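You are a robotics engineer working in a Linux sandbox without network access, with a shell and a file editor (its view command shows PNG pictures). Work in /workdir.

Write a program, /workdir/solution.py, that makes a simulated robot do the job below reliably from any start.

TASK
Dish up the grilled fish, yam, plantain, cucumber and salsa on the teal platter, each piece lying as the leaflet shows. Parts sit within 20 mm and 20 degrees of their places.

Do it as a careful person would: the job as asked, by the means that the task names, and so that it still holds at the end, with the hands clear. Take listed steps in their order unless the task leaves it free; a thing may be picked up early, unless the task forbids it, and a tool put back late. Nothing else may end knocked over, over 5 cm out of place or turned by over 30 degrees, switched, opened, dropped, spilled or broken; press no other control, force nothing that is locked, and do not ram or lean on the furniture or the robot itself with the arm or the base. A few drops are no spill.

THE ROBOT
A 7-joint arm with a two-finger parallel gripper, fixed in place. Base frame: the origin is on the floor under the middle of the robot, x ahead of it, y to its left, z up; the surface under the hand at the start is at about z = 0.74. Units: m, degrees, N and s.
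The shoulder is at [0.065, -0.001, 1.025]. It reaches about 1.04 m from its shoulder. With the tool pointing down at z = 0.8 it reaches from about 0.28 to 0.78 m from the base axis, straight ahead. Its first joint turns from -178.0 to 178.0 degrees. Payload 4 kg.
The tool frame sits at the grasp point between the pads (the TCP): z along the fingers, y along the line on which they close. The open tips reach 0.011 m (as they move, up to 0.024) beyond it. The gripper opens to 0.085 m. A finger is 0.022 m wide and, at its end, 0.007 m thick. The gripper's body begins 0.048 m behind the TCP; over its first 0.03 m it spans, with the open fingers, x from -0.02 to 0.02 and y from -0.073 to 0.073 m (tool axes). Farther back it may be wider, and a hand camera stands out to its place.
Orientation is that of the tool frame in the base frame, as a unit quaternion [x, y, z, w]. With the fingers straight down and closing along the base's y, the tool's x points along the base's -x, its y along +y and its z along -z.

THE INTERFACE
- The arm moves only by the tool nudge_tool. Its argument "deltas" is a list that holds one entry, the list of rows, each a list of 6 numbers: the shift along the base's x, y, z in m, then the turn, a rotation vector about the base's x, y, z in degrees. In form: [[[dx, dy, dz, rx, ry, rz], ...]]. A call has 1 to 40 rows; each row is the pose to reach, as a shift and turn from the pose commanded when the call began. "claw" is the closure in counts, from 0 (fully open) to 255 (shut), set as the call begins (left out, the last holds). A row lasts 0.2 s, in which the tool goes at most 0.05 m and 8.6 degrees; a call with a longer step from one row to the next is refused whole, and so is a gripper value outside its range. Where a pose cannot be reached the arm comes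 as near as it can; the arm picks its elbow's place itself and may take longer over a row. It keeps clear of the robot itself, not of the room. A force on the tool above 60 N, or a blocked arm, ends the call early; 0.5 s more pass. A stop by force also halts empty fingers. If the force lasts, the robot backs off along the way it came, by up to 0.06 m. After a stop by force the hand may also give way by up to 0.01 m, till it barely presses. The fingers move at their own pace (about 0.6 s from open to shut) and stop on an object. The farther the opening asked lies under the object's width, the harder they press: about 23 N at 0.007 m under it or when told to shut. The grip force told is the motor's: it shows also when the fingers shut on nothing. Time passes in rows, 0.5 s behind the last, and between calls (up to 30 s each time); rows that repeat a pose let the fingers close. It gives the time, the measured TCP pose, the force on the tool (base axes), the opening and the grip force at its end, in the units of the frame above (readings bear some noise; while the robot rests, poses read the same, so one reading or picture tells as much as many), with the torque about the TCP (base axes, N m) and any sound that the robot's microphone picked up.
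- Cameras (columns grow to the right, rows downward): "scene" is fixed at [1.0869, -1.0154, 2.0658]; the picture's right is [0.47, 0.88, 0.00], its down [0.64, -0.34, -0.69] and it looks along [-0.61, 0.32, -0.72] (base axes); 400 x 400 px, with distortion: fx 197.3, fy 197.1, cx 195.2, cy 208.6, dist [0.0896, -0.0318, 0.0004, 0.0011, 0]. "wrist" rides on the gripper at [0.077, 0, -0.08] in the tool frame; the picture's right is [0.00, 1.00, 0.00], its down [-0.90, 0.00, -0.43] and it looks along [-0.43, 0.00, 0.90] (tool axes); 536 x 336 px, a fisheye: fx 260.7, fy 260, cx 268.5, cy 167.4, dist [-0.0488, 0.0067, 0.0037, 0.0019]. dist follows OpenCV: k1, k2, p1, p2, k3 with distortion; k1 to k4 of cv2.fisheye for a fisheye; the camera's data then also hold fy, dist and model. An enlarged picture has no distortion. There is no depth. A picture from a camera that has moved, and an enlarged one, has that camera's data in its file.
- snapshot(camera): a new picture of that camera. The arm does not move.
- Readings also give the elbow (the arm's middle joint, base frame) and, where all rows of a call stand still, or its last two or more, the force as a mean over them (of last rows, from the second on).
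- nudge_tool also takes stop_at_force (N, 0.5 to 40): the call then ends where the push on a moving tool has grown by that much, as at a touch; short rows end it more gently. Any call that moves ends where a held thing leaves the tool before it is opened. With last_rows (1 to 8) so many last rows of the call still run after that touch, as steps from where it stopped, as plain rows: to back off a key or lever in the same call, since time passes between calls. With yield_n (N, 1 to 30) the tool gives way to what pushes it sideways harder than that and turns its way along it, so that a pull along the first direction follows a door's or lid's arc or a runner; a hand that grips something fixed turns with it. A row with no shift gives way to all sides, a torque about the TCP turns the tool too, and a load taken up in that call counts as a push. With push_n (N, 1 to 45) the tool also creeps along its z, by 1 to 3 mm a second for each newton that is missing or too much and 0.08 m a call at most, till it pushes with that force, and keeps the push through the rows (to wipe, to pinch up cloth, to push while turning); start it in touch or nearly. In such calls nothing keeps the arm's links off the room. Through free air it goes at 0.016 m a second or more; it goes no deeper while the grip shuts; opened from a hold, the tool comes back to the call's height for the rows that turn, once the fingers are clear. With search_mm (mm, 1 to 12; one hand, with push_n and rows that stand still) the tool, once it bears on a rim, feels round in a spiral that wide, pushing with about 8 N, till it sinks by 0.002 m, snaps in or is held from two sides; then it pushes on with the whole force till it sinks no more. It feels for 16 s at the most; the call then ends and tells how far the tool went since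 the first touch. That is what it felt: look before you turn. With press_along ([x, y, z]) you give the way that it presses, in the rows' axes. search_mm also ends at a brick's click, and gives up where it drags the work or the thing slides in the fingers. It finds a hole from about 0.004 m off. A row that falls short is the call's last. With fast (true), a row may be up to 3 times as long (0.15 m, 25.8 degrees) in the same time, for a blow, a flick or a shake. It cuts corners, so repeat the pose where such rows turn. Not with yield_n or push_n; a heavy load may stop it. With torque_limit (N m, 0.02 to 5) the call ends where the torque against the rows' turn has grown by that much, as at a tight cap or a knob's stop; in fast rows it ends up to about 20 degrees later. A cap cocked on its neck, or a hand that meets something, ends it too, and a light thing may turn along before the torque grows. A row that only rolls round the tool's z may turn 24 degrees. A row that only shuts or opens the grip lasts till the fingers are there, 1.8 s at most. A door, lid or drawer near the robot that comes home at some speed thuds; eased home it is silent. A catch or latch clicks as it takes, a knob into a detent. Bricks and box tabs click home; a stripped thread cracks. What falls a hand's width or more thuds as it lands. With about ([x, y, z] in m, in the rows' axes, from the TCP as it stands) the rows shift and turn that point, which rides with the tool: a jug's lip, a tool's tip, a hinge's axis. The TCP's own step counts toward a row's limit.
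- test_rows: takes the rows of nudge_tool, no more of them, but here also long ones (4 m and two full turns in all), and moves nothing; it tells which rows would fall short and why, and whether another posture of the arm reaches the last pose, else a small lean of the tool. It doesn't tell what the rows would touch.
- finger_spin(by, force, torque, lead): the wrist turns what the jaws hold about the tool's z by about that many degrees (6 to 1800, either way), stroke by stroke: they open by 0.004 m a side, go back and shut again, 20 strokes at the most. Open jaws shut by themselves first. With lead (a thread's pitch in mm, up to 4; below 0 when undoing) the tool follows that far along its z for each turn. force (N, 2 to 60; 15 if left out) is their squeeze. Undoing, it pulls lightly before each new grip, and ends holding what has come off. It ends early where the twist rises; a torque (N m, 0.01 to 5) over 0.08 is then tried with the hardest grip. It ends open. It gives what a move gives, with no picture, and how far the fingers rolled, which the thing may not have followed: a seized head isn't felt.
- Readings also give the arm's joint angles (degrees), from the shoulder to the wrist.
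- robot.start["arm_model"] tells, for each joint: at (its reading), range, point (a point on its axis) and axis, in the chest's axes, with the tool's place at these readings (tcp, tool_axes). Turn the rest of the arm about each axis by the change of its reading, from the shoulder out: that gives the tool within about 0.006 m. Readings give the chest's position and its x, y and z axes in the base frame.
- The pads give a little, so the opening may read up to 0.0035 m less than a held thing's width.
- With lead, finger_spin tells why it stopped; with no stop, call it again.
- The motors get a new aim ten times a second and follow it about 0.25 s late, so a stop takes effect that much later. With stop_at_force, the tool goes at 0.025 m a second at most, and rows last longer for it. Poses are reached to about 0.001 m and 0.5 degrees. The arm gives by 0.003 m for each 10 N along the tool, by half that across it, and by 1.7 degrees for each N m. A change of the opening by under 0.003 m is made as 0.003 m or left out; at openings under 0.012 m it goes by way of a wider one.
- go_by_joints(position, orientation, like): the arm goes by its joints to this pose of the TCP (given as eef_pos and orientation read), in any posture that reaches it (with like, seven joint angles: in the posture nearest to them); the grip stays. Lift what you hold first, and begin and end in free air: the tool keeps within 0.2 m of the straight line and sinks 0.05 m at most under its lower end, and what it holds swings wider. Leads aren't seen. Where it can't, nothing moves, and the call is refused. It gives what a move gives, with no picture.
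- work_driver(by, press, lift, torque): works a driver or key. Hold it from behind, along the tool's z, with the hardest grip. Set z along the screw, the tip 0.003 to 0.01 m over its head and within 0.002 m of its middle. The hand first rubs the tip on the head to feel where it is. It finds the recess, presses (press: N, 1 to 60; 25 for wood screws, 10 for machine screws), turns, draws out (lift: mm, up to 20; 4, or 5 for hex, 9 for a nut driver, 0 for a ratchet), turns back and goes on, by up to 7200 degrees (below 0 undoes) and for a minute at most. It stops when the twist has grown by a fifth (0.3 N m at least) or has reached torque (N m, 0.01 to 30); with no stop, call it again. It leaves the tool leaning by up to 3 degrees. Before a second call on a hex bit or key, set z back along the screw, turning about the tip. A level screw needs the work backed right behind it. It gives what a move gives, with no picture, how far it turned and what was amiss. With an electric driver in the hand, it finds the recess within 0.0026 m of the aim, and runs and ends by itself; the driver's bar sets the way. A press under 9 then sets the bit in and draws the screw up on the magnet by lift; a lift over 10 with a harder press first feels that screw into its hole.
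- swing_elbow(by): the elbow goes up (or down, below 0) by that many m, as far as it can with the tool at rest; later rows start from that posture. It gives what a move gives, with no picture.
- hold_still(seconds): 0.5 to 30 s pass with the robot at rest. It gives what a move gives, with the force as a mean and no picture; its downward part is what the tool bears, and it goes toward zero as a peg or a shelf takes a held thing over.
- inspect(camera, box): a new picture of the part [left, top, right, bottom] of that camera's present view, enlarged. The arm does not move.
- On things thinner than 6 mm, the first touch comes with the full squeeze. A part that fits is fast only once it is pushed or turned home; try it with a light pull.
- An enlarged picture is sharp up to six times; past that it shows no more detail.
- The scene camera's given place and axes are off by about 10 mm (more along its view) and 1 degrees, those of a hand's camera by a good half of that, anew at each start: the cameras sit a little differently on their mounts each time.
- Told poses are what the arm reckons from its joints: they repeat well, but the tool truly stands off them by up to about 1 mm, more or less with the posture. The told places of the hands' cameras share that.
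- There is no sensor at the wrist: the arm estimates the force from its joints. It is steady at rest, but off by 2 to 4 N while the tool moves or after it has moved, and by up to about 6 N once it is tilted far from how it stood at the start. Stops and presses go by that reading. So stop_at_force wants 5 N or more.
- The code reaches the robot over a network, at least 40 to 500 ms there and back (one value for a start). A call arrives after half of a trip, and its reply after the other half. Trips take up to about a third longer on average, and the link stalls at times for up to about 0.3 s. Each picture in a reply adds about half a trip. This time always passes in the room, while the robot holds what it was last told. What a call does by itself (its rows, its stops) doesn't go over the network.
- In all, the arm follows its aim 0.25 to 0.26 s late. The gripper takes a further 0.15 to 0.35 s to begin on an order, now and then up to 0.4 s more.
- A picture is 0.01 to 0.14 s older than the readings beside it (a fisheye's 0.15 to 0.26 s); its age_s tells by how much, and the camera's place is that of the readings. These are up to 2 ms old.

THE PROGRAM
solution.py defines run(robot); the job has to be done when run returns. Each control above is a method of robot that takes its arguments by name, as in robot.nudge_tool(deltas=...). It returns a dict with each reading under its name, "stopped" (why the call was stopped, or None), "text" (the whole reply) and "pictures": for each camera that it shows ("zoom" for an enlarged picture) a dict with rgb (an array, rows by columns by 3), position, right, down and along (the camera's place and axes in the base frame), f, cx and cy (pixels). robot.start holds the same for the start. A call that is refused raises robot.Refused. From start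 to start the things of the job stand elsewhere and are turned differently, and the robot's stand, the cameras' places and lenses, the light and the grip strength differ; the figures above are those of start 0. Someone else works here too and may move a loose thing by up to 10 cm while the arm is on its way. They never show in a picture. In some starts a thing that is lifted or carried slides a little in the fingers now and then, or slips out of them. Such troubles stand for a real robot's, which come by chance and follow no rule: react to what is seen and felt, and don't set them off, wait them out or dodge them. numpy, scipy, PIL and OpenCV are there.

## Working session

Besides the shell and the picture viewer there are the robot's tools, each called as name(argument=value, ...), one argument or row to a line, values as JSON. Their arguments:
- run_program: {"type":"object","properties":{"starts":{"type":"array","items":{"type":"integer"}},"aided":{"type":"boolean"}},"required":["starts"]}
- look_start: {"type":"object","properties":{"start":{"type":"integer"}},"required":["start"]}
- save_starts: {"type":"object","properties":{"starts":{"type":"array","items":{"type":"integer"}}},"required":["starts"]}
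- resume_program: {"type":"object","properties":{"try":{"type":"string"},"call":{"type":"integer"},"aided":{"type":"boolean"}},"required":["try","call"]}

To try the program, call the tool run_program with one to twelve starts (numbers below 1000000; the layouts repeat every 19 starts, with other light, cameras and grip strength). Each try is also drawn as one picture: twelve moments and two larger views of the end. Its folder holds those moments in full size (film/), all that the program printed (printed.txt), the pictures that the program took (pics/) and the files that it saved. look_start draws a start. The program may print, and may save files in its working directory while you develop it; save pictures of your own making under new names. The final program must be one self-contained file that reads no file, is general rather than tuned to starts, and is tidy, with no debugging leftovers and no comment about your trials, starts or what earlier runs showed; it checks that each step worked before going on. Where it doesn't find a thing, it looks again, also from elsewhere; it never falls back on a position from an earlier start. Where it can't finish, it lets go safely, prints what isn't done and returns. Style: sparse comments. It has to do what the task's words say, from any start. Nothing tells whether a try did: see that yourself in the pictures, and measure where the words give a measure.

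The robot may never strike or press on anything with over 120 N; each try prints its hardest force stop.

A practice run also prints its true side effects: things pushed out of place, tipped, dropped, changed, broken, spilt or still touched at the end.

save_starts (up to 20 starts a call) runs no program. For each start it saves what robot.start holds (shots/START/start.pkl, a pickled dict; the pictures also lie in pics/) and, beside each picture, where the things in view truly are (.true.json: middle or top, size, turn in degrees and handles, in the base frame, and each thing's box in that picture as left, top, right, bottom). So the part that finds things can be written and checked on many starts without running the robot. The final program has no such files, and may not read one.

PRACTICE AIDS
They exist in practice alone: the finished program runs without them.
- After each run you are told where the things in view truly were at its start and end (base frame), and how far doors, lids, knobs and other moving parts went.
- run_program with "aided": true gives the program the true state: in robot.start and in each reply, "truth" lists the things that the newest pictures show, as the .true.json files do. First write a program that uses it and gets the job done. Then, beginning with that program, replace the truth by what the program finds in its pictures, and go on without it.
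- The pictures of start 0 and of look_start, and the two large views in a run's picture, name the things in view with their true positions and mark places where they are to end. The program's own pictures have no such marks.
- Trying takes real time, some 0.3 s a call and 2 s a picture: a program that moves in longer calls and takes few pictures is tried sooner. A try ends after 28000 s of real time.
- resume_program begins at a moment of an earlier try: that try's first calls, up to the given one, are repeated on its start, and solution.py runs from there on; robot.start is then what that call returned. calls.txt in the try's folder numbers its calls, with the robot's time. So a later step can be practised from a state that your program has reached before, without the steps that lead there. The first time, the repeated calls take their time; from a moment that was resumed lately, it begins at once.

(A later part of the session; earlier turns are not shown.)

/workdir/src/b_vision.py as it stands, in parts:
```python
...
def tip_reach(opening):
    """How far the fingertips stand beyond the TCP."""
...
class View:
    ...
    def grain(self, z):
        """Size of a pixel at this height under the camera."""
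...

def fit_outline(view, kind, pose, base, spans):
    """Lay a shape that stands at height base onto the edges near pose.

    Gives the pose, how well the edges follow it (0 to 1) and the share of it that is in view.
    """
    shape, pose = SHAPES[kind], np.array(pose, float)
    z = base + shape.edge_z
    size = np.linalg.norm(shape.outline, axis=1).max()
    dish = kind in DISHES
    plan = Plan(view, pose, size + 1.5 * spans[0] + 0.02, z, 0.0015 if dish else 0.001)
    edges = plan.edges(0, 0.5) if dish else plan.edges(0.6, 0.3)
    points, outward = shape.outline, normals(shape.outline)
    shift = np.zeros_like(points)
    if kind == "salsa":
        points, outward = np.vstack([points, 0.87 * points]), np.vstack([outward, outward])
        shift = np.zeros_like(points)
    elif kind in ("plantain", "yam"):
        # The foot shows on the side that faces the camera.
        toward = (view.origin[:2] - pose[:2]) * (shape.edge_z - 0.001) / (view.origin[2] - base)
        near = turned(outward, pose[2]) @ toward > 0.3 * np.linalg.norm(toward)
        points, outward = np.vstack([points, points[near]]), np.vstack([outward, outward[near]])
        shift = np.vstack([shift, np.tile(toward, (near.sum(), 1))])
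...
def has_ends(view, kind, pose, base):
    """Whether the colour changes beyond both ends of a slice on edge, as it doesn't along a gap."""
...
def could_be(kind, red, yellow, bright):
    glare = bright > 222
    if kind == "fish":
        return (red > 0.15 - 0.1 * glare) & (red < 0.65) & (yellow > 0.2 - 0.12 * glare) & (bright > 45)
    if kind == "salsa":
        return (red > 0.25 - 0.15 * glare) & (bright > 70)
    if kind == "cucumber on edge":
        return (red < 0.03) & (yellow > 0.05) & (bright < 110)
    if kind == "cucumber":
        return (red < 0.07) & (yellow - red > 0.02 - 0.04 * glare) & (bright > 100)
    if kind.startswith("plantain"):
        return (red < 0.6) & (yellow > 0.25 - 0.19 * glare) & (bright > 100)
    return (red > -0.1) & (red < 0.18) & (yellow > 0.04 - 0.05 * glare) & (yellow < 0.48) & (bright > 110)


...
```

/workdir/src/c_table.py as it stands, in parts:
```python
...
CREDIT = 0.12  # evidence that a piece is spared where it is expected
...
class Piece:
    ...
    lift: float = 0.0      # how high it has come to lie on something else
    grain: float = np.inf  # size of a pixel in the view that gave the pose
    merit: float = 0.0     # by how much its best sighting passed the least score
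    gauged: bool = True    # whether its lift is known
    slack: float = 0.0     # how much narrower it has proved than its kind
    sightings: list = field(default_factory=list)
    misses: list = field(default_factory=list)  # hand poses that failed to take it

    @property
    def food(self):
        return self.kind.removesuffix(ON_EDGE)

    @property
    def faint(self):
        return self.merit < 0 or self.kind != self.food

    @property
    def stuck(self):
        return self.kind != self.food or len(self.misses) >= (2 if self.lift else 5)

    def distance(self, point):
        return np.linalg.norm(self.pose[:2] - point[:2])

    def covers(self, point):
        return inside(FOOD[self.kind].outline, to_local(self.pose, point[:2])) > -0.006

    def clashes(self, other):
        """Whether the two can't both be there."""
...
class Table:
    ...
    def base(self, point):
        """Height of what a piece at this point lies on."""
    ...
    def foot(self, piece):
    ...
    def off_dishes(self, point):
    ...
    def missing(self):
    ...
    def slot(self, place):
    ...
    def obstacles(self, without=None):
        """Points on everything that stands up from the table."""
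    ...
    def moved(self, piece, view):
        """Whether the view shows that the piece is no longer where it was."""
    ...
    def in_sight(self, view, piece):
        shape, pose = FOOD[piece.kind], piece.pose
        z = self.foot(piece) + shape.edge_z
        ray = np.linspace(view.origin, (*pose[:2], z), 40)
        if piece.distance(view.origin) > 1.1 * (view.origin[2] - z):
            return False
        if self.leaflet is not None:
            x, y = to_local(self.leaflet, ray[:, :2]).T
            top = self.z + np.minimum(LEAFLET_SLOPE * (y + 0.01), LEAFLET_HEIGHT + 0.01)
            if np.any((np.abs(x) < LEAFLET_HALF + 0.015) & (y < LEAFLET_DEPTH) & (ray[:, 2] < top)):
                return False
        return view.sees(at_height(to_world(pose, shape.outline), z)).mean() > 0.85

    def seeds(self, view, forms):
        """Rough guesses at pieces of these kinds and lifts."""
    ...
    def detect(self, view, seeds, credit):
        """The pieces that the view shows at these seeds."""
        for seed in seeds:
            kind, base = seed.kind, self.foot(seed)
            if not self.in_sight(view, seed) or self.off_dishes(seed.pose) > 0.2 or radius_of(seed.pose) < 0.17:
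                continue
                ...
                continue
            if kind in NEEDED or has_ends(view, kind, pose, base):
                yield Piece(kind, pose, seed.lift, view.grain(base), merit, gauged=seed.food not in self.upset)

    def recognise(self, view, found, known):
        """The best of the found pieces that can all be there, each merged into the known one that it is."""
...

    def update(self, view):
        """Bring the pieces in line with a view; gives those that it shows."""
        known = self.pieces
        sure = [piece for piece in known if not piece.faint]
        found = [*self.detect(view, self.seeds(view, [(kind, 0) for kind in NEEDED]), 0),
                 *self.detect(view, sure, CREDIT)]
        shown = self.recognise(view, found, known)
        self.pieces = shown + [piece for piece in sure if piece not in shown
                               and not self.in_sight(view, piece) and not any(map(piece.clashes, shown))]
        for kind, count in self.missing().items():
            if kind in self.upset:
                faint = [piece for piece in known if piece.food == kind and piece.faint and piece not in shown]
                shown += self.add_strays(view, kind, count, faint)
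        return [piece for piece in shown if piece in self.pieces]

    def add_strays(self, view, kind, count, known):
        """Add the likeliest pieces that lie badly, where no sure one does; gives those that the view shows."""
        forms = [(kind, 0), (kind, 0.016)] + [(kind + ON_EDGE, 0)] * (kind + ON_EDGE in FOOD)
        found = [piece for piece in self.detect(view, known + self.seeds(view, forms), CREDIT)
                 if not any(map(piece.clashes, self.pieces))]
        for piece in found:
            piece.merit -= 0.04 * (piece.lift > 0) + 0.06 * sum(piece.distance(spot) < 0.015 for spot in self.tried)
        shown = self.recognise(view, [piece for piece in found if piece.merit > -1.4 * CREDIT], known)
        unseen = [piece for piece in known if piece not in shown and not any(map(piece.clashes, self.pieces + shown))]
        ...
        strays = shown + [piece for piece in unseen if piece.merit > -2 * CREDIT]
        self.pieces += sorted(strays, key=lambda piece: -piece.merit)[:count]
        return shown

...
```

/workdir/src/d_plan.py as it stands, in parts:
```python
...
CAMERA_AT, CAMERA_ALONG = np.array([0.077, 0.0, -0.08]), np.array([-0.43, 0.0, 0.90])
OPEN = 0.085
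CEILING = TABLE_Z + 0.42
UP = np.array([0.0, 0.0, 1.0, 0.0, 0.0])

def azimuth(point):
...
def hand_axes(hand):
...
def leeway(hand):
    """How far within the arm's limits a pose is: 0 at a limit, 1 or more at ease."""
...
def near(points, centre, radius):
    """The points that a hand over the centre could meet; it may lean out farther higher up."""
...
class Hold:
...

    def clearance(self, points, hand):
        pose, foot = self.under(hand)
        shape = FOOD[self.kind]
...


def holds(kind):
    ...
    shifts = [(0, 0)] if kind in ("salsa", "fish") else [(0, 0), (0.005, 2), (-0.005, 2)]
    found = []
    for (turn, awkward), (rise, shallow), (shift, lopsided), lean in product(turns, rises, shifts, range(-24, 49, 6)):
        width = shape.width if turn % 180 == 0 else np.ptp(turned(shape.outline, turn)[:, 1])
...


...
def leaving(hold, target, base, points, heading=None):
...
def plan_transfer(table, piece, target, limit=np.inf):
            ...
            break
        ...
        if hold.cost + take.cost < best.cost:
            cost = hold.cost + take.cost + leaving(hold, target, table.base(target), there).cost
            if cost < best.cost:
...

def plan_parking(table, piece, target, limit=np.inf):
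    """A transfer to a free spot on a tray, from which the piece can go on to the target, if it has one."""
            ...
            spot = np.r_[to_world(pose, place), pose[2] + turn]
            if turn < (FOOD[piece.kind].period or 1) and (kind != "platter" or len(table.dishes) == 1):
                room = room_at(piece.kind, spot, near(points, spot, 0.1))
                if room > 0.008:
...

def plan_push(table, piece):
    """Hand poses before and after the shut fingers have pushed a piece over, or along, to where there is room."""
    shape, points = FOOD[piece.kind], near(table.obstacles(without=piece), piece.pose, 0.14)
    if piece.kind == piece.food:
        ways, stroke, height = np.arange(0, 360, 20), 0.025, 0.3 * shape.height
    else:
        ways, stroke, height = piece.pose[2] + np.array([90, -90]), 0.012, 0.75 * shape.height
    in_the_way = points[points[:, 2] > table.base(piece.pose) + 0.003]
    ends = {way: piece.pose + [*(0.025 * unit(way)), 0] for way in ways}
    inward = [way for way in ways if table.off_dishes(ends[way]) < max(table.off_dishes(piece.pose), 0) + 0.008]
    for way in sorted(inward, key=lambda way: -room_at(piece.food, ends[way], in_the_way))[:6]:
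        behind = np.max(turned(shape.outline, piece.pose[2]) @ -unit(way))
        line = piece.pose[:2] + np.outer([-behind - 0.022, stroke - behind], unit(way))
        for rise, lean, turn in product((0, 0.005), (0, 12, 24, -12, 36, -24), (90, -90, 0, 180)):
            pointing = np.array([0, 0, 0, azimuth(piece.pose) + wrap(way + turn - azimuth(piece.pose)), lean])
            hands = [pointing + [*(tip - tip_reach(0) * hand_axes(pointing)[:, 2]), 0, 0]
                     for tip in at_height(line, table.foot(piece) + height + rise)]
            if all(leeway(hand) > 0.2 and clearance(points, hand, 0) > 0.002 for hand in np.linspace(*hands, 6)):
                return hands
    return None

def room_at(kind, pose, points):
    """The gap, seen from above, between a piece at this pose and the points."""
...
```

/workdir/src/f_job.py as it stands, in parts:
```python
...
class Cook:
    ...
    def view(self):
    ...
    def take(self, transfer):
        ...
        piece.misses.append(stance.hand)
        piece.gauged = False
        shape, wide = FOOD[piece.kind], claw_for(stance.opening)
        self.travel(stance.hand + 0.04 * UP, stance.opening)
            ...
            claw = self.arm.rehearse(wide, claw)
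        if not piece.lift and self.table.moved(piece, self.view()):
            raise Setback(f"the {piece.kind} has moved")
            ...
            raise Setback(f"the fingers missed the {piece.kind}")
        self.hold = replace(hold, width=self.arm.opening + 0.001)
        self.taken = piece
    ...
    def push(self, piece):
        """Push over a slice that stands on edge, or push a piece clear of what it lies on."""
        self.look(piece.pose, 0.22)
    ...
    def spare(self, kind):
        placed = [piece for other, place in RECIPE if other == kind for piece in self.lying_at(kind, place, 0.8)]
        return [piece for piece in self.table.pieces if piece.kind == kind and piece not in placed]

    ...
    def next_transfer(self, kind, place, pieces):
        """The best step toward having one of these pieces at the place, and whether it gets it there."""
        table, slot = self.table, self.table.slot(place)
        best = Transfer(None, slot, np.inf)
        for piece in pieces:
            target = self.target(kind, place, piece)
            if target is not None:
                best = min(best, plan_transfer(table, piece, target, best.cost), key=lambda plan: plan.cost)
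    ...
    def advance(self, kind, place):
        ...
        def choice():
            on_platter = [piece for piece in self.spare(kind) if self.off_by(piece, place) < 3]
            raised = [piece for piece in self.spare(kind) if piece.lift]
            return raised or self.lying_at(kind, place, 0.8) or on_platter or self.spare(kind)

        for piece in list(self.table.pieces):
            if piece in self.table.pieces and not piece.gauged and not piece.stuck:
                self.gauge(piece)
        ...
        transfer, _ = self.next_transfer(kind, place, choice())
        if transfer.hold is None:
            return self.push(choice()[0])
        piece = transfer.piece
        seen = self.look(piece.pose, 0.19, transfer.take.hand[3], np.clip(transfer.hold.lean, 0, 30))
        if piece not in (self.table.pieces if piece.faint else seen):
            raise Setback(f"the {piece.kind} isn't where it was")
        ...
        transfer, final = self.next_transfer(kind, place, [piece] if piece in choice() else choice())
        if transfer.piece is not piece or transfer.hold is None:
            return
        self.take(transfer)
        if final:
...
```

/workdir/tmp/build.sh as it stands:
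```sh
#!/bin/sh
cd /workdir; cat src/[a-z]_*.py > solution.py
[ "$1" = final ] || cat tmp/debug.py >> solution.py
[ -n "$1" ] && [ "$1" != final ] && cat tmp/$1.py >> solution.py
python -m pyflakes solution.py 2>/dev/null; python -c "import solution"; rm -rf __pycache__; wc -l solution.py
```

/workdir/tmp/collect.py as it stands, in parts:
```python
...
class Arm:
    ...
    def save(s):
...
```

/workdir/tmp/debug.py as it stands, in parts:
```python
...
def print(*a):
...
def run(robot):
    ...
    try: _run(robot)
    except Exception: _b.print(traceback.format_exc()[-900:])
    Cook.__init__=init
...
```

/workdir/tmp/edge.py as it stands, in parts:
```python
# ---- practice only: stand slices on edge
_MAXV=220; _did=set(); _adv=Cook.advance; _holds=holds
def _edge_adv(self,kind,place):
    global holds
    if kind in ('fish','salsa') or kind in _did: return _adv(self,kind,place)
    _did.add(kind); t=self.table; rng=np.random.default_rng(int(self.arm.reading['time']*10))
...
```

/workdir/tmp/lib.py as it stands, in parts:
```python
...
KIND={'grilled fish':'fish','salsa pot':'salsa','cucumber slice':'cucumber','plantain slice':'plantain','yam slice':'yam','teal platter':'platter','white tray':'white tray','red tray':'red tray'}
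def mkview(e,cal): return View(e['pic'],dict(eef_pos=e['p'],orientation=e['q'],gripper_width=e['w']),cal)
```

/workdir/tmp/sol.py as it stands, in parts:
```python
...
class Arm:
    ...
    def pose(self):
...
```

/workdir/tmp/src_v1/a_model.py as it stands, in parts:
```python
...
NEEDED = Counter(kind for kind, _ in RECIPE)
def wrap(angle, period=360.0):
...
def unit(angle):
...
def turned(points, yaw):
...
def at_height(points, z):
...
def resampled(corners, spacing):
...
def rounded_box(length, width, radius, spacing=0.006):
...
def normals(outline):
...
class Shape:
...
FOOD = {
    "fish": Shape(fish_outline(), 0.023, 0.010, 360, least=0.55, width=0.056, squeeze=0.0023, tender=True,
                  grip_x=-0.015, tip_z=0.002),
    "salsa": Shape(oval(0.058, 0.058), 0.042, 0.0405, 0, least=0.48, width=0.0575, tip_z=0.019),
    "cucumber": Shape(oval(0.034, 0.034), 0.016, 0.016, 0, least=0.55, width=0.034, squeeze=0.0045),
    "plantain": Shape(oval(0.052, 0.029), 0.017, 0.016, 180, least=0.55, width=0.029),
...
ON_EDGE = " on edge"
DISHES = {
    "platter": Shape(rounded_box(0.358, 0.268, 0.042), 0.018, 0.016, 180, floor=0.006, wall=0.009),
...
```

View /workdir/tmp/l.png

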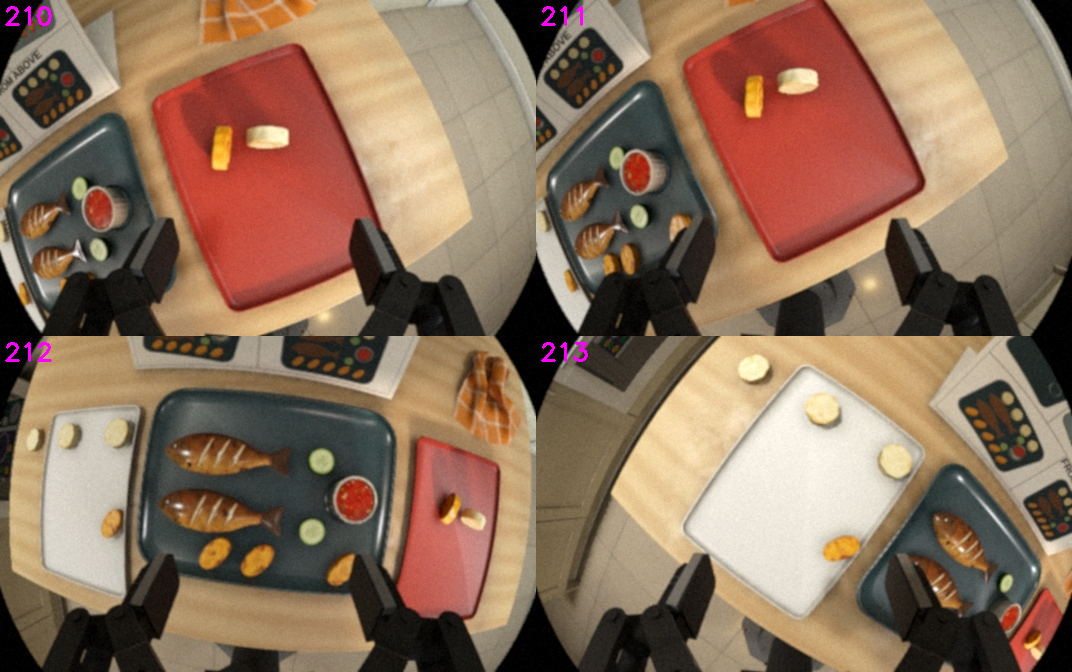

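```bash
cd /workdir; python - <<'E'
p='src/a_model.py'; s=open(p).read()
a=s.index('    "cucumber on edge"'); b=s.index('DISHES = {')
s=s[:a]+'''    "cucumber on edge": Shape(rounded_box(0.034, 0.016, 0.001, 0.002), 0.034, 0.017, 180, least=0.6, tip_z=0.009),
    "plantain on edge": Shape(rounded_box(0.052, 0.017, 0.001, 0.002), 0.029, 0.0145, 180, least=0.6, tip_z=0.006),
    "yam on edge": Shape(rounded_box(0.046, 0.018, 0.001, 0.002), 0.046, 0.023, 180, least=0.6, tip_z=0.014),
}
ON_EDGE = " on edge"
'''+s[b:]
open(p,'w').write(s)

p='src/b_vision.py'; s=open(p).read()
s=s.replace('''def fit_outline(''','''def silhouette(view, shape, pose, base):
    """The outline of a slice on edge, as the view casts it on the level of its middle."""
    length, thickness = shape.outline.max(0)
    along, up = (unit(np.arange(0, 360, 10)) * [length, shape.height / 2]).T
    slant = turned(pose[:2] - view.origin[:2], -pose[2]) / (view.origin[2] - base - shape.edge_z)
    face = np.outer(along, [1, 0]) + np.outer(up, slant)
    return resampled(cv2.convexHull(np.float32([*(face - [0, thickness]), *(face + [0, thickness])]))[:, 0], 0.002)


def fit_outline(''')
s=s.replace('''    points, outward = shape.outline, normals(shape.outline)
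    shift = np.zeros_like(points)
    if kind == "salsa":''','''    points = silhouette(view, shape, pose, base) if kind.endswith(ON_EDGE) else shape.outline
    outward, shift = normals(points), np.zeros_like(points)
    if kind == "salsa":''')
s=s.replace('''    if kind.startswith("plantain"):
''','''    if kind == "plantain on edge":
        return (red < 0.6) & (yellow > 0.45) & (bright > 100)
    if kind == "plantain":
''')
s=s.replace("(yellow > 0.05) & (bright < 110)","(yellow > 0.05) & (bright < 150)")
open(p,'w').write(s)

p='src/c_table.py'; s=open(p).read()
s=s.replace('''    @property
    def faint(self):
        return self.merit < 0 or self.kind != self.food

    @property
    def stuck(self):
        return self.kind != self.food or len(self.misses) >= (2 if self.lift else 5)
''','''    @property
    def upright(self):
        return self.kind != self.food

    @property
    def faint(self):
        return self.merit < 0 or self.upright

    @property
    def stuck(self):
        return len(self.misses) >= (3 if self.lift else 5)
''')
s=s.replace("if piece.distance(view.origin) > 1.1 * (view.origin[2] - z):","if piece.distance(view.origin) > (0.55 if piece.upright else 1.1) * (view.origin[2] - z):")
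s=s.replace('''            if kind in NEEDED or has_ends(view, kind, pose, base):
                yield Piece(kind, pose, seed.lift, view.grain(base), merit, gauged=seed.food not in self.upset)''','''            if not seed.upright or has_ends(view, kind, pose, base):
                yield Piece(kind, pose, seed.lift, view.grain(base), merit, gauged=kind not in self.upset)''')
a=s.index('    def update('); b=s.index('        for piece in found:\n            piece.merit -=')
s=s[:a]+'''    def update(self, view):
        """Bring the pieces in line with a view; gives those that it shows."""
        known = self.pieces
        sure = [piece for piece in known if not piece.faint]
        on_edge = [(kind + ON_EDGE, 0) for kind in sorted(self.upset) if kind + ON_EDGE in FOOD]
        upright = list(self.detect(view, self.seeds(view, on_edge), CREDIT))
        found = [*self.detect(view, self.seeds(view, [(kind, 0) for kind in NEEDED]), 0),
                 *self.detect(view, sure, CREDIT)]
        found = [piece for piece in found
                 if not any(rival.merit > max(piece.merit, 0) and rival.clashes(piece) for rival in upright)]
        shown = self.recognise(view, found, known)
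        self.pieces = shown + [piece for piece in sure if piece not in shown
                               and not self.in_sight(view, piece) and not any(map(piece.clashes, shown))]
        for kind in sorted(self.upset & set(self.missing())):
            faint = [piece for piece in known if piece.food == kind and piece.faint and piece not in shown]
            shown += self.add_strays(view, kind, faint, [piece for piece in upright if piece.food == kind])
        return [piece for piece in shown if piece in self.pieces]

    def add_strays(self, view, kind, known, upright):
        """Add the likeliest pieces that lie badly, where no sure one does; gives those that the view shows."""
        found = [*upright, *self.detect(view, known + self.seeds(view, [(kind, 0), (kind, 0.016)]), CREDIT)]
        found = [piece for piece in found if not any(map(piece.clashes, self.pieces))]
'''+s[b:]
s=s.replace("key=lambda piece: -piece.merit)[:count]","key=lambda piece: -piece.merit)[:self.missing()[kind]]")
open(p,'w').write(s)

p='src/d_plan.py'; s=open(p).read()
s=s.replace('''    def clearance(self, points, hand):
        pose, foot''','''    def laid(self):
        """The hold for putting the piece down: a slice taken on edge is leant over till it will fall flat."""
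        if self.kind in NEEDED:
            return self
        shape, swing = FOOD[self.kind], SWING if self.lean <= 0 else -SWING
        ahead, up = turned([self.pose[0], shape.edge_z - self.depth], swing)
        sag = unit(SWING) @ [shape.edge_z, shape.outline[:, 1].max()]
        return replace(self, kind=self.kind.removesuffix(ON_EDGE), pose=np.array([ahead, 0, 90]), depth=sag - up,
                       lean=self.lean + swing)

    def clearance(self, points, hand):
        pose, foot''')
s=s.replace('''    found = []
    for (turn, awkward), (rise, shallow), (shift, lopsided), lean in product(turns, rises, shifts, range(-24, 49, 6)):''','''    leans = range(-24, 49, 6)
    if kind not in NEEDED:
        turns, rises, shifts = [(90, 0)], rises[:3], shifts[:1]
        leans = [lean for lean in leans if lean + SWING in leans or lean - SWING in leans]
    found = []
    for (turn, awkward), (rise, shallow), (shift, lopsided), lean in product(turns, rises, shifts, leans):''')
s=s.replace("OPEN = 0.085\n","OPEN = 0.085\nSWING = 48\n")
s=s.replace("leaving(hold, target, table.base(target), there).cost","leaving(hold.laid(), target, table.base(target), there).cost")
s=s.replace('''            if turn < (FOOD[piece.kind].period or 1) and (kind != "platter" or len(table.dishes) == 1):
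                room = room_at(piece.kind, spot''','''            if turn < (FOOD[piece.food].period or 1) and (kind != "platter" or len(table.dishes) == 1):
                room = room_at(piece.food, spot''')
s=s.replace("if turn < (FOOD[piece.food].period or 1) and","if turn < (FOOD[piece.food].period or 1) and")
a=s.index('def plan_push('); b=s.index('def room_at(')
s=s[:a]+'''def plan_push(table, piece):
    """Hand poses before and after the shut fingers have pushed a piece a little, to where there is room."""
    shape, points = FOOD[piece.kind], near(table.obstacles(without=piece), piece.pose, 0.14)
    in_the_way = points[points[:, 2] > table.base(piece.pose) + 0.003]
    ends = {way: piece.pose + [*(0.025 * unit(way)), 0] for way in range(0, 360, 20)}
    inward = [way for way in ends if table.off_dishes(ends[way]) < max(table.off_dishes(piece.pose), 0) + 0.008]
    for way in sorted(inward, key=lambda way: -room_at(piece.kind, ends[way], in_the_way))[:9]:
        behind = np.max(turned(shape.outline, piece.pose[2]) @ -unit(way))
        line = piece.pose[:2] + np.outer([-behind - 0.022, 0.012 - behind], unit(way))
        for rise, lean, turn in product((0.005, 0.01), (0, 12, 24, -12, 36, -24), (90, -90, 0, 180)):
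            pointing = np.array([0, 0, 0, azimuth(piece.pose) + wrap(way + turn - azimuth(piece.pose)), lean])
            hands = [pointing + [*(tip - tip_reach(0) * hand_axes(pointing)[:, 2]), 0, 0]
                     for tip in at_height(line, table.foot(piece) + rise + 0.011 * abs(unit(lean)[1]))]
            if all(leeway(hand) > 0.2 and clearance(points, hand, 0) > 0.002 for hand in np.linspace(*hands, 6)):
                return hands
    return None


'''+s[b:]
open(p,'w').write(s)

p='src/f_job.py'; s=open(p).read()
s=s.replace("if not piece.lift and self.table.moved(piece, self.view()):","if not (piece.lift or piece.upright) and self.table.moved(piece, self.view()):")
s=s.replace("        piece.gauged = False\n","        piece.gauged = piece.upright\n")
s=s.replace("self.hold = replace(hold, width=self.arm.opening + 0.001)","self.hold = replace(hold.laid(), width=self.arm.opening + 0.001)")
s=s.replace('"""Push over a slice that stands on edge, or push a piece clear of what it lies on."""','"""Push a piece that can\'t be taken clear of what it lies on or against."""')
s=s.replace("return [piece for piece in self.table.pieces if piece.kind == kind and piece not in placed]","return [piece for piece in self.table.pieces if piece.food == kind and piece not in placed]")
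s=s.replace('''        table, slot = self.table, self.table.slot(place)
        best =''','''        table, slot = self.table, self.table.slot(place)
        for piece in pieces:
            if piece.upright:
                return plan_parking(table, piece, None), False
        best =''')
s=s.replace("raised = [piece for piece in self.spare(kind) if piece.lift]\n            return raised or","astray = [piece for piece in self.spare(kind) if piece.lift or piece.upright]\n            return astray or")
s=s.replace("if piece in self.table.pieces and not piece.gauged and not piece.stuck:","if piece in self.table.pieces and not piece.gauged:")
s=s.replace('''        if transfer.piece is not piece or transfer.hold is None:
            return
''','''        if transfer.hold is None:
            return self.push(piece)
        if transfer.piece is not piece:
            return
''')
s=s.replace("if piece not in (self.table.pieces if piece.faint else seen):","if piece not in (self.table.pieces if piece.merit < 0 else seen):")
open(p,'w').write(s)
E
cat > tmp/e2.py <<'E'
# on-edge rival test: all logged views; true on-edge pieces should win, flat ones never be beaten
from lib import *
import pickle,sys
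from multiprocessing import Pool
def one(a):
    r,step=a; out=[]
    L=pickle.load(open('/workdir/runs/%s/log.pkl'%r,'rb'))['log']
    for n,e in list(enumerate(L))[10::step]:
        if not e['truth'] or e['hold'] or 'platter' not in e['dishes'] or e['p'][2]<.83: continue
        v=mkview(e,e['mount']); t=Table(e['z'],e['mount'],e['dishes'],e['leaflet'])
        up=list(t.detect(v,t.seeds(v,[(k+ON_EDGE,0) for k in ('cucumber','plantain','yam')]),CREDIT))
        T=[x for x in e['truth'] if KIND.get(x['name']) in NEEDED]
        real=[x for x in T if 70<x.get('tilt',0)<110]
        flat=None
        for u in up:
            if any(KIND[x['name']]==u.food and u.distance(np.array(x['centre']))<.012 for x in real): continue
            flat=flat if flat is not None else list(t.detect(v,t.seeds(v,[(k,0) for k in NEEDED]),0))
            c=[f for f in flat if f.clashes(u)]
            if not c: out.append(('free',r,n,u.kind,u.merit))
            elif u.merit>max(f.merit for f in c) and not any(u.distance(np.array(x['centre']))<.015 for x in real): out.append(('beats',r,n,u.kind,u.merit,max(f.merit for f in c)))
        for x in real:
            k=KIND[x['name']]+ON_EDGE
            if k in FOOD and t.in_sight(v,Piece(k,np.r_[x['centre'][:2],0])):
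                flat=flat if flat is not None else list(t.detect(v,t.seeds(v,[(k,0) for k in NEEDED]),0))
                m=[u for u in up if u.kind==k and u.distance(np.array(x['centre']))<.012]; u=max(m,key=lambda u:u.merit) if m else None
                out.append(('real',r,n,k,u.merit if u else -1,max([f.merit for f in flat if f.distance(np.array(x['centre']))<.02]+[-1]),u.distance(np.array(x['centre']))*1e3 if u else -1))
        out.append(('view',))
    return out
R=[('047_start0',2),('047_start1',3),('047_start3',1),('045_start16',4),('045_start15',2),('040_start10',4)]+[(r,2) for r in ('040_start5','040_start7','040_start8','040_start9','041_start11','041_start12','041_start13','038_start2','038_start4','038_start6')]
O=sum(Pool(8).map(one,R),[]); print(sum(o[0]=='view' for o in O),'views')
for k in ('cucumber','plantain','yam'):
    A=np.array([o[4:] for o in O if o[0]=='real' and o[3].startswith(k)])
    print(k,len(A),'found',(A[:,0]>-1).mean().round(2),'merit pct',np.percentile(A[A[:,0]>-1,0],[5,25,50]),'beaten',((A[:,1]>A[:,0])).sum(),'err',np.percentile(A[A[:,0]>-1,2],[50,95]))
    F=np.array([o[4] for o in O if o[0]=='free' and o[3].startswith(k)]); print('  free',len(F),np.sort(F)[::-1][:8])
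for o in sorted([o for o in O if o[0] in('beats','free')],key=lambda o:-o[4])[:14]: print(o[:4],np.array(o[4:]))
E
nproc; cd tmp; time python e2.py
```

```text
2
586 views
cucumber 5 found 1.0 merit pct [0.235 0.29  0.293] beaten 0 err [1.18  1.574]
  free 0 []
plantain 92 found 0.99 merit pct [0.207 0.274 0.293] beaten 0 err [1.034 1.915]
  free 47 [0.278 0.128 0.048 0.035 0.032 0.029 0.027 0.021]
yam 6 found 0.83 merit pct [0.231 0.276 0.284] beaten 0 err [1.463 1.716]
  free 3 [ 0.04  -0.048 -0.116]
('free', '045_start15', 64, 'plantain on edge') [0.278]
('free', '047_start0', 138, 'plantain on edge') [0.128]
('free', '047_start1', 166, 'plantain on edge') [0.048]
('free', '038_start4', 58, 'yam on edge') [0.04]
('free', '047_start1', 178, 'plantain on edge') [0.035]
('free', '047_start1', 172, 'plantain on edge') [0.032]
('free', '047_start1', 157, 'plantain on edge') [0.029]
('free', '047_start3', 184, 'plantain on edge') [0.027]
('free', '047_start1', 139, 'plantain on edge') [0.021]
('free', '047_start1', 163, 'plantain on edge') [0.007]
('free', '047_start1', 136, 'plantain on edge') [-0.001]
('free', '047_start1', 160, 'plantain on edge') [-0.008]
('free', '047_start1', 145, 'plantain on edge') [-0.01]
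('free', '047_start0', 200, 'plantain on edge') [-0.021]
real	7m25.231s
user	13m1.261s
sys	0m4.783s
```

```bash
cd /workdir; sed -i 's/180, least=0.6, tip_z/180, least=0.66, tip_z/' src/a_model.py; python - <<'E'
p='src/c_table.py'; s=open(p).read()
s=s.replace("self.seeds(view, on_edge), CREDIT))","self.seeds(view, on_edge), 0))").replace("rival.merit > max(piece.merit, 0) and","rival.merit > piece.merit and")
open(p,'w').write(s)
p='tmp/edge.py'; s=open(p).read()
s=s.replace("_MAXV=220","_MAXV=150")
s=s.replace("    if kind in ('fish','salsa') or kind in _did: return _adv(self,kind,place)","""    if kind in _did and kind+'2' not in _did and self.spare(kind) and not any(p.upright for p in self.table.pieces):
        _did.add(kind+'2'); self.spare(kind)[-1].misses+=[np.zeros(5)]*5
    if kind in ('fish','salsa') or kind in _did: return _adv(self,kind,place)""")
open(p,'w').write(s)
p='tmp/debug.py'; s=open(p).read()
s=s.replace("traceback.format_exc()[-900:]","traceback.format_exc()[-(40 if len(_LOG)>_MAXV else 700):]").replace("[:1500]","[:900]")
open(p,'w').write(s)
E
tmp/build.sh edge
```

```text
1615 solution.py
```

run_program(
  starts=[0,1,3],
  aided=true,
)

```text
start 0: the program ran to its end; ended at 1085 s after 462 calls; force stops 0; side effects: none; picture: runs/048_start0/film.png
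truly, at the start (base frame, m): teal platter middle [0.437, 0.373, 0.749], turned -46.0 degrees; grilled fish middle [0.754, 0.236, 0.755], turned -45.0 degrees; grilled fish middle [0.697, 0.179, 0.755], turned -45.0 degrees; yam slice middle [0.287, 0.7, 0.753], turned 42.0 degrees; yam slice middle [0.351, 0.663, 0.753], turned -137.0 degrees; yam slice middle [0.315, 0.865, 0.749], turned -11.0 degrees; plantain slice middle [0.148, 0.642, 0.752], turned 45.0 degrees; plantain slice middle [0.192, 0.598, 0.752], turned 45.0 degrees; plantain slice middle [0.236, 0.554, 0.752], turned 45.0 degrees; plantain slice middle [0.091, 0.573, 0.752], turned -101.0 degrees; plantain slice middle [0.172, 0.521, 0.752], turned -45.0 degrees; cucumber slice middle [0.638, 0.048, 0.752], turned -45.0 degrees; salsa pot middle [0.576, 0.109, 0.765], turned -104.0 degrees; white tray middle [0.218, 0.624, 0.746], turned -45.0 degrees
truly, at the end (base frame, m): teal platter middle [0.437, 0.373, 0.749], turned -46.0 degrees; grilled fish middle [0.365, 0.391, 0.757], turned -46.0 degrees; grilled fish middle [0.42, 0.443, 0.757], turned -46.0 degrees; yam slice middle [0.43, 0.514, 0.755], turned 31.0 degrees; yam slice middle [0.579, 0.361, 0.755], turned -143.0 degrees; yam slice middle [0.529, 0.413, 0.755], turned -41.0 degrees; yam slice middle [0.479, 0.464, 0.755], turned 1.0 degrees; plantain slice middle [0.409, 0.264, 0.754], turned 6.0 degrees; plantain slice middle [0.287, 0.391, 0.754], turned 5.0 degrees; plantain slice middle [0.368, 0.306, 0.754], turned 5.0 degrees; plantain slice middle [0.326, 0.349, 0.754], turned -174.0 degrees; plantain slice middle [0.45, 0.221, 0.754], turned -174.0 degrees; cucumber slice middle [0.515, 0.356, 0.754], turned -147.0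 degrees; cucumber slice middle [0.447, 0.291, 0.754], turned -54.0 degrees; salsa pot middle [0.514, 0.292, 0.767], turned -100.0 degrees
[15] row 17: held thing left tool; [26] arm stopped short (out of reach); [30] push; [44] plantain has moved; [47] push; [55] arm stopped short (out of reach); [55] arm stopped short (out of reach); [55] arm stopped short (out of reach); [55] row 5: arm was blocked (arm near robot's body); [55] row 1: arm was blocked (arm near robot's body); [55] row 2: arm was blocked (arm near robot's body); [55] row 2: arm was blocked (arm near robot's body); [55] row 2: arm was blocked (arm near robot's body); [55] row 2: arm was blocked (arm near robot's body); [55] row 2: arm was blocked (arm near robot's body); [55] row 2: arm was blocked (arm near robot's body); [55] row 2: arm was blocked (arm near robot's body); [55] row 2: arm was blocked (arm near robot's body); [55] row 7: arm was blocked (arm near robot's body); [71] EDGE y T90; [73] arm stopped short (out of reach); [76] push; [106] All pi
cpu 188 takes 19 TRUE f3/0 f6/0 s1 c3 c3 p2/-1 p3/0 p2/-1 p2/0 p2/0 y1T180 y2 y2 y2

start 1: the program ran to its end; ended at 1129 s after 395 calls; force stops 0; side effects: none; picture: runs/048_start1/film.png
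truly, at the start (base frame, m): teal platter middle [0.43, 0.302, 0.749], turned -37.0 degrees; grilled fish middle [0.719, 0.13, 0.755], turned -45.0 degrees; grilled fish middle [0.662, 0.073, 0.755], turned -45.0 degrees; yam slice middle [0.221, 0.583, 0.753], turned -82.0 degrees; yam slice middle [0.398, 0.651, 0.749], turned -119.0 degrees; yam slice middle [0.121, 0.676, 0.749], turned -125.0 degrees; yam slice middle [0.261, 0.507, 0.753], turned -31.0 degrees; plantain slice middle [0.113, 0.536, 0.752], turned 45.0 degrees; plantain slice middle [0.17, 0.498, 0.752], turned -42.0 degrees; plantain slice middle [0.201, 0.448, 0.752], turned 45.0 degrees; plantain slice middle [0.077, 0.46, 0.752], turned -125.0 degrees; plantain slice middle [0.136, 0.415, 0.752], turned -45.0 degrees; cucumber slice middle [0.646, -0.014, 0.752], turned -45.0 degrees; cucumber slice middle [0.615, -0.061, 0.752], turned 97.0 degrees; salsa pot middle [0.537, -0.009, 0.765], turned -22.0 degrees; fish platter leaflet middle [0.676, 0.461, 0.873], turned -46.0 degrees
truly, at the end (base frame, m): teal platter middle [0.43, 0.302, 0.749], turned -37.0 degrees; grilled fish middle [0.359, 0.309, 0.757], turned -36.0 degrees; grilled fish middle [0.405, 0.371, 0.757], turned -37.0 degrees; yam slice middle [0.402, 0.442, 0.755], turned -88.0 degrees; yam slice middle [0.572, 0.314, 0.755], turned -145.0 degrees; yam slice middle [0.515, 0.357, 0.755], turned -163.0 degrees; yam slice middle [0.458, 0.4, 0.755], turned 30.0 degrees; plantain slice middle [0.467, 0.156, 0.754], turned 15.0 degrees; plantain slice middle [0.373, 0.227, 0.754], turned -166.0 degrees; plantain slice middle [0.42, 0.191, 0.754], turned 13.0 degrees; plantain slice middle [0.279, 0.298, 0.754],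 turned -165.0 degrees; plantain slice middle [0.329, 0.263, 0.754], turned 15.0 degrees; cucumber slice middle [0.511, 0.303, 0.754], turned 160.0 degrees; cucumber slice middle [0.454, 0.226, 0.754], turned 100.0 degrees; salsa pot middle [0.518, 0.236, 0.767], turned -19.0 degrees; fish platter leaflet middle [0.676, 0.461, 0.873], turned -46.0 degrees
[22] EDGE c T90; [27] push; [41] EDGE p T90; [46] push; [72] EDGE y T90; [73] search; [83] push; [105] All pieces lie on platter as leaflet shows.
cpu 167 takes 20 TRUE f7/0 f4/1 s2 c3T180 c1 p0/0 p3/0T180 p0/-1 p1/-2 p1/0 y3 y3T180 y3 y3

start 3: the program ran to its end; ended at 1190 s after 424 calls; force stops 0; side effects: none; picture: runs/048_start3/film.png
truly, at the start (base frame, m): teal platter middle [0.402, 0.429, 0.749], turned -46.0 degrees; grilled fish middle [0.679, 0.237, 0.755], turned -47.0 degrees; grilled fish middle [0.621, 0.182, 0.755], turned -47.0 degrees; yam slice middle [0.19, 0.73, 0.753], turned -45.0 degrees; yam slice middle [0.279, 0.645, 0.753], turned -42.0 degrees; yam slice middle [0.141, 0.682, 0.753], turned -45.0 degrees; yam slice middle [0.102, 0.814, 0.749], turned -28.0 degrees; plantain slice middle [0.078, 0.642, 0.752], turned 45.0 degrees; plantain slice middle [0.122, 0.598, 0.752], turned 45.0 degrees; plantain slice middle [0.187, 0.538, 0.752], turned -168.0 degrees; plantain slice middle [0.045, 0.578, 0.752], turned -45.0 degrees; plantain slice middle [0.101, 0.521, 0.752], turned -45.0 degrees; cucumber slice middle [0.557, 0.053, 0.752], turned -47.0 degrees; salsa pot middle [0.477, 0.129, 0.765], turned 78.0 degrees; white tray middle [0.147, 0.624, 0.746], turned -45.0 degrees; fish platter leaflet middle [0.573, 0.64, 0.873], turned -47.0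 degrees
truly, at the end (base frame, m): teal platter middle [0.402, 0.429, 0.749], turned -46.0 degrees; grilled fish middle [0.333, 0.446, 0.757], turned -46.0 degrees; grilled fish middle [0.387, 0.501, 0.757], turned -46.0 degrees; yam slice middle [0.446, 0.52, 0.755], turned -61.0 degrees; yam slice middle [0.544, 0.418, 0.755], turned -8.0 degrees; yam slice middle [0.396, 0.571, 0.755], turned 15.0 degrees; yam slice middle [0.495, 0.468, 0.755], turned -44.0 degrees; plantain slice middle [0.293, 0.405, 0.754], turned 5.0 degrees; plantain slice middle [0.252, 0.447, 0.754], turned 7.0 degrees; plantain slice middle [0.416, 0.278, 0.754], turned -174.0 degrees; plantain slice middle [0.376, 0.321, 0.754], turned -173.0 degrees; plantain slice middle [0.335, 0.363, 0.754], turned 7.0 degrees; cucumber slice middle [0.482, 0.413, 0.754], turned -69.0 degrees; cucumber slice middle [0.414, 0.348, 0.754], turned -57.0 degrees; salsa pot middle [0.48, 0.349, 0.767], turned 83.0 degrees; fish platter leaflet middle [0.573, 0.64, 0.873], turned -47.0 degrees
[22] EDGE c T90; [27] push; [41] EDGE p T90; [46] push; [72] EDGE y T90; [76] push; [101] All pieces lie on platter as leaflet shows.
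cpu 167 takes 20 TRUE f6/0 f4/0 s1 c1T180 c1 p2/1T180 p1/-1 p1/1 p1/1 p1/0 y2T180 y3 y2 y3
```

```bash
cd /workdir; r=048_start0; n=$(grep -n " view 5[2-4]" runs/$r/dbg.txt | head -1 | cut -d: -f1); tail -n +$n runs/$r/dbg.txt | grep -v "stroke\|dish " | cut -c1-200 | head -52; python - <<'E'
import pickle,numpy as np,cv2
from PIL import Image
L=pickle.load(open('runs/048_start3/log.pkl','rb'))['log']
im=L[-2]['pic']['rgb'][...,:3]; Image.fromarray(cv2.resize(im[20:290,110:430],None,fx=2.5,fy=2.5,interpolation=cv2.INTER_CUBIC)).save('tmp/l.png')
E
```

```text
 view 54 n=14 p1/2 f2/-0 p1/1 y1
 SHORT [ 0.2573  0.4044  0.8787 10.3522 13.3428] [ 0.2038  0.5211  0.8463 46.1018 24.    ] [108.3, 95.4, 131.1, 109.0, 96.7, -117.3, -169.0] None
 elbow [108.3, 95.4, 131.1] [108.3, 95.3, 131.0]
 SHORT [ 0.2563  0.4066  0.8782 10.9935 13.6286] [ 0.2038  0.5211  0.8463 46.1018 24.    ] [108.7, 95.4, 130.9, 109.5, 96.1, -117.0, -168.6] None
 elbow [108.7, 95.4, 130.9] [108.7, 95.4, 130.9]
 SHORT [ 0.2549  0.4082  0.8779 11.7996 13.6311] [ 0.2038  0.5211  0.8463 46.1018 24.    ] [108.9, 95.4, 130.8, 109.4, 96.0, -116.9, -168.2] None
 elbow [108.9, 95.4, 130.8] [108.9, 95.4, 130.8]
 SHORT [ 0.2541  0.4112  0.8774 12.6981 13.9598] [ 0.2038  0.5211  0.8463 46.1018 24.    ] [109.2, 95.5, 130.8, 109.1, 95.7, -116.6, -168.1] None
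Trying again: the arm stopped short (out of reach)
 SHORT [ 0.254   0.411   0.8774 12.7135 13.8594] [ 0.2777  0.4612  1.1407 64.7372 31.    ] [109.2, 95.5, 130.8, 109.1, 95.7, -116.6, -168.1] stopped in row 4: the arm was blocked (arm near the robot's
 SHORT [ 0.254   0.411   0.8774 12.6005 13.8609] [ 0.2038  0.5211  0.8463 46.1018 24.    ] [109.2, 95.5, 130.8, 109.1, 95.7, -116.6, -168.1] None
 elbow [109.2, 95.5, 130.8] [109.2, 95.5, 130.8]
 SHORT [ 0.254   0.411   0.8774 12.7135 13.8594] [ 0.2038  0.5211  0.8463 46.1018 24.    ] [109.2, 95.5, 130.8, 109.1, 95.7, -116.6, -168.1] None
 elbow [109.2, 95.5, 130.8] [109.2, 95.5, 130.8]
 SHORT [ 0.254   0.4111  0.8774 12.7135 13.8594] [ 0.2038  0.5211  0.8463 46.1018 24.    ] [109.2, 95.5, 130.8, 109.1, 95.7, -116.6, -168.1] None
 elbow [109.2, 95.5, 130.8] [109.2, 95.5, 130.8]
 SHORT [ 0.2541  0.411   0.8774 13.0653 13.8682] [ 0.2038  0.5211  0.8463 46.1018 24.    ] [109.2, 95.4, 130.7, 109.3, 95.7, -116.6, -167.5] None
Trying again: the arm stopped short (out of reach)
 SHORT [ 0.2541  0.411   0.8774 13.0653 13.8682] [ 0.2778  0.4612  1.1407 64.7204 31.    ] [109.2, 95.4, 130.7, 109.2, 95.7, -116.6, -167.5] stopped in row 4: the arm was blocked (arm near the robot's
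 SHORT [ 0.2541  0.411   0.8774 13.0653 13.8682] [ 0.2038  0.5211  0.8463 46.1018 24.    ] [109.2, 95.4, 130.7, 109.2, 95.7, -116.6, -167.5] None
 elbow [109.2, 95.4, 130.7] [109.2, 95.4, 130.7]
 SHORT [ 0.2541  0.411   0.8774 13.1783 13.8666] [ 0.2038  0.5211  0.8463 46.1018 24.    ] [109.2, 95.4, 130.7, 109.2, 95.7, -116.6, -167.5] None
 elbow [109.2, 95.4, 130.7] [109.2, 95.4, 130.7]
 SHORT [ 0.2541  0.411   0.8774 13.0653 13.8682] [ 0.2038  0.5211  0.8463 46.1018 24.    ] [109.2, 95.4, 130.7, 109.2, 95.7, -116.6, -167.5] None
 elbow [109.2, 95.4, 130.7] [109.2, 95.4, 130.7]
 SHORT [ 0.2541  0.411   0.8774 13.0653 13.8682] [ 0.2038  0.5211  0.8463 46.1018 24.    ] [109.2, 95.4, 130.7, 109.2, 95.7, -116.6, -167.5] None
Trying again: the arm stopped short (out of reach)
 SHORT [ 0.254   0.411   0.8772 13.221  13.7928] [ 0.2778  0.4612  1.1407 64.7204 31.    ] [109.3, 95.3, 130.6, 109.6, 95.5, -116.5, -167.3] stopped in row 4: the arm was blocked (arm near the robot's
 SHORT [ 0.254   0.411   0.8772 13.221  13.7928] [ 0.2038  0.5211  0.8463 46.1018 24.    ] [108.9, 95.7, 131.1, 109.6, 95.2, -117.2, -167.3] stopped in row 5: the arm was blocked (arm near the robot's
Trying again: the arm stopped short (stopped in row 5: the arm was blocked (arm near the robot's body); the commanded pose is now the measured one)
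 SHORT [ 0.2544  0.4117  0.8806 13.8659 14.0956] [ 0.2777  0.4612  1.1407 64.7318 31.    ] [109.2, 95.2, 131.1, 109.1, 95.8, -116.6, -166.7] stopped in row 5: the arm was blocked (arm near the robot's
 SHORT [ 0.2534  0.4123  0.8807 13.8659 14.0956] [ 0.2038  0.5211  0.8463 46.1018 24.    ] [109.3, 95.2, 131.1, 109.1, 95.8, -116.6, -166.9] None
 elbow [109.3, 95.2, 131.1] [109.3, 95.2, 131.0]
 SHORT [ 0.2541  0.4128  0.8807 13.8659 14.0956] [ 0.2038  0.5211  0.8463 46.1018 24.    ] [109.3, 95.2, 131.0, 108.9, 95.7, -116.6, -167.0] stopped in row 1: the arm was blocked (arm near the robot's
Trying again: the arm stopped short (stopped in row 1: the arm was blocked (arm near the robot's body); the commanded pose is now the measured one)
 SHORT [ 0.2541  0.4129  0.8807 13.8659 14.0956] [ 0.277   0.4615  1.1407 64.8169 31.    ] [109.3, 95.1, 130.9, 108.9, 95.7, -116.5, -167.0] stopped in row 4: the arm was blocked (arm near the robot's
 SHORT [ 0.2541  0.4128  0.8807 13.8659 14.0956] [ 0.2038  0.5211  0.8463 46.1018 24.    ] [109.3, 95.1, 131.0, 108.9, 95.8, -116.5, -167.0] None
 elbow [109.3, 95.1, 131.0] [109.3, 95.1, 130.9]
 SHORT [ 0.2541  0.4128  0.8807 13.8659 14.0956] [ 0.2038  0.5211  0.8463 46.1018 24.    ] [109.3, 95.1, 130.9, 108.9, 95.8, -116.5, -167.0] None
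 elbow [109.3, 95.1, 130.9] [109.3, 95.1, 131.0]
 SHORT [ 0.2542  0.4127  0.8807 13.8383 14.0666] [ 0.2038  0.5211  0.8463 46.1018 24.    ] [109.3, 95.0, 130.8, 109.5, 95.4, -116.5, -166.7] None
 elbow [109.3, 95.0, 130.8] [109.3, 95.0, 130.8]
 SHORT [ 0.2542  0.4127  0.8807 13.8383 14.0666] [ 0.2038  0.5211  0.8463 46.1018 24.    ] [109.3, 95.0, 130.8, 109.5, 95.4, -116.5, -166.7] stopped in row 2: the arm was blocked (arm near the robot's
Trying again: the arm stopped short (stopped in row 2: the arm was blocked (arm near the robot's body); the commanded pose is now the measured one)
 SHORT [ 0.2542  0.4127  0.8807 13.8383 14.0666] [ 0.2542  0.4127  0.8807 13.8383 14.0666] [109.3, 95.0, 130.8, 109.5, 95.4, -116.5, -166.7] stopped in row 2: the arm was blocked (arm near the robot's
 SHORT [ 0.2542  0.4127  0.8807 13.8383 14.0666] [ 0.2038  0.5211  0.8463 46.1018 24.    ] [109.3, 95.0, 130.8, 109.5, 95.4, -116.5, -166.7] stopped in row 2: the arm was blocked (arm near the robot's
Trying again: the arm stopped short (stopped in row 2: the arm was blocked (arm near the robot's body); the commanded pose is now the measured one)
 SHORT [ 0.2542  0.4127  0.8807 13.8383 14.0666] [ 0.2542  0.4127  0.8807 13.8383 14.0666] [109.3, 95.0, 130.8, 109.5, 95.4, -116.5, -166.7] stopped in row 2: the arm was blocked (arm near the robot's
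 SHORT [ 0.2542  0.4127  0.8807 13.8383 14.0666] [ 0.2038  0.5211  0.8463 46.1018 24.    ] [109.3, 95.0, 130.8, 109.5, 95.4, -116.5, -166.7] stopped in row 2: the arm was blocked (arm near the robot's
Trying again: the arm stopped short (stopped in row 2: the arm was blocked (arm near the robot's body); the commanded pose is now the measured one)
 SHORT [ 0.2542  0.4127  0.8807 13.8383 14.0666] [ 0.2542  0.4127  0.8807 13.8383 14.0666] [109.3, 95.0, 130.8, 109.5, 95.4, -116.5, -166.7] stopped in row 2: the arm was blocked (arm near the robot's
 SHORT [ 0.2542  0.4127  0.8807 13.8383 14.0666] [ 0.2038  0.5211  0.8463 46.1018 24.    ] [109.3, 95.0, 130.8, 109.5, 95.4, -116.5, -166.7] stopped in row 2: the arm was blocked (arm near the robot's
```

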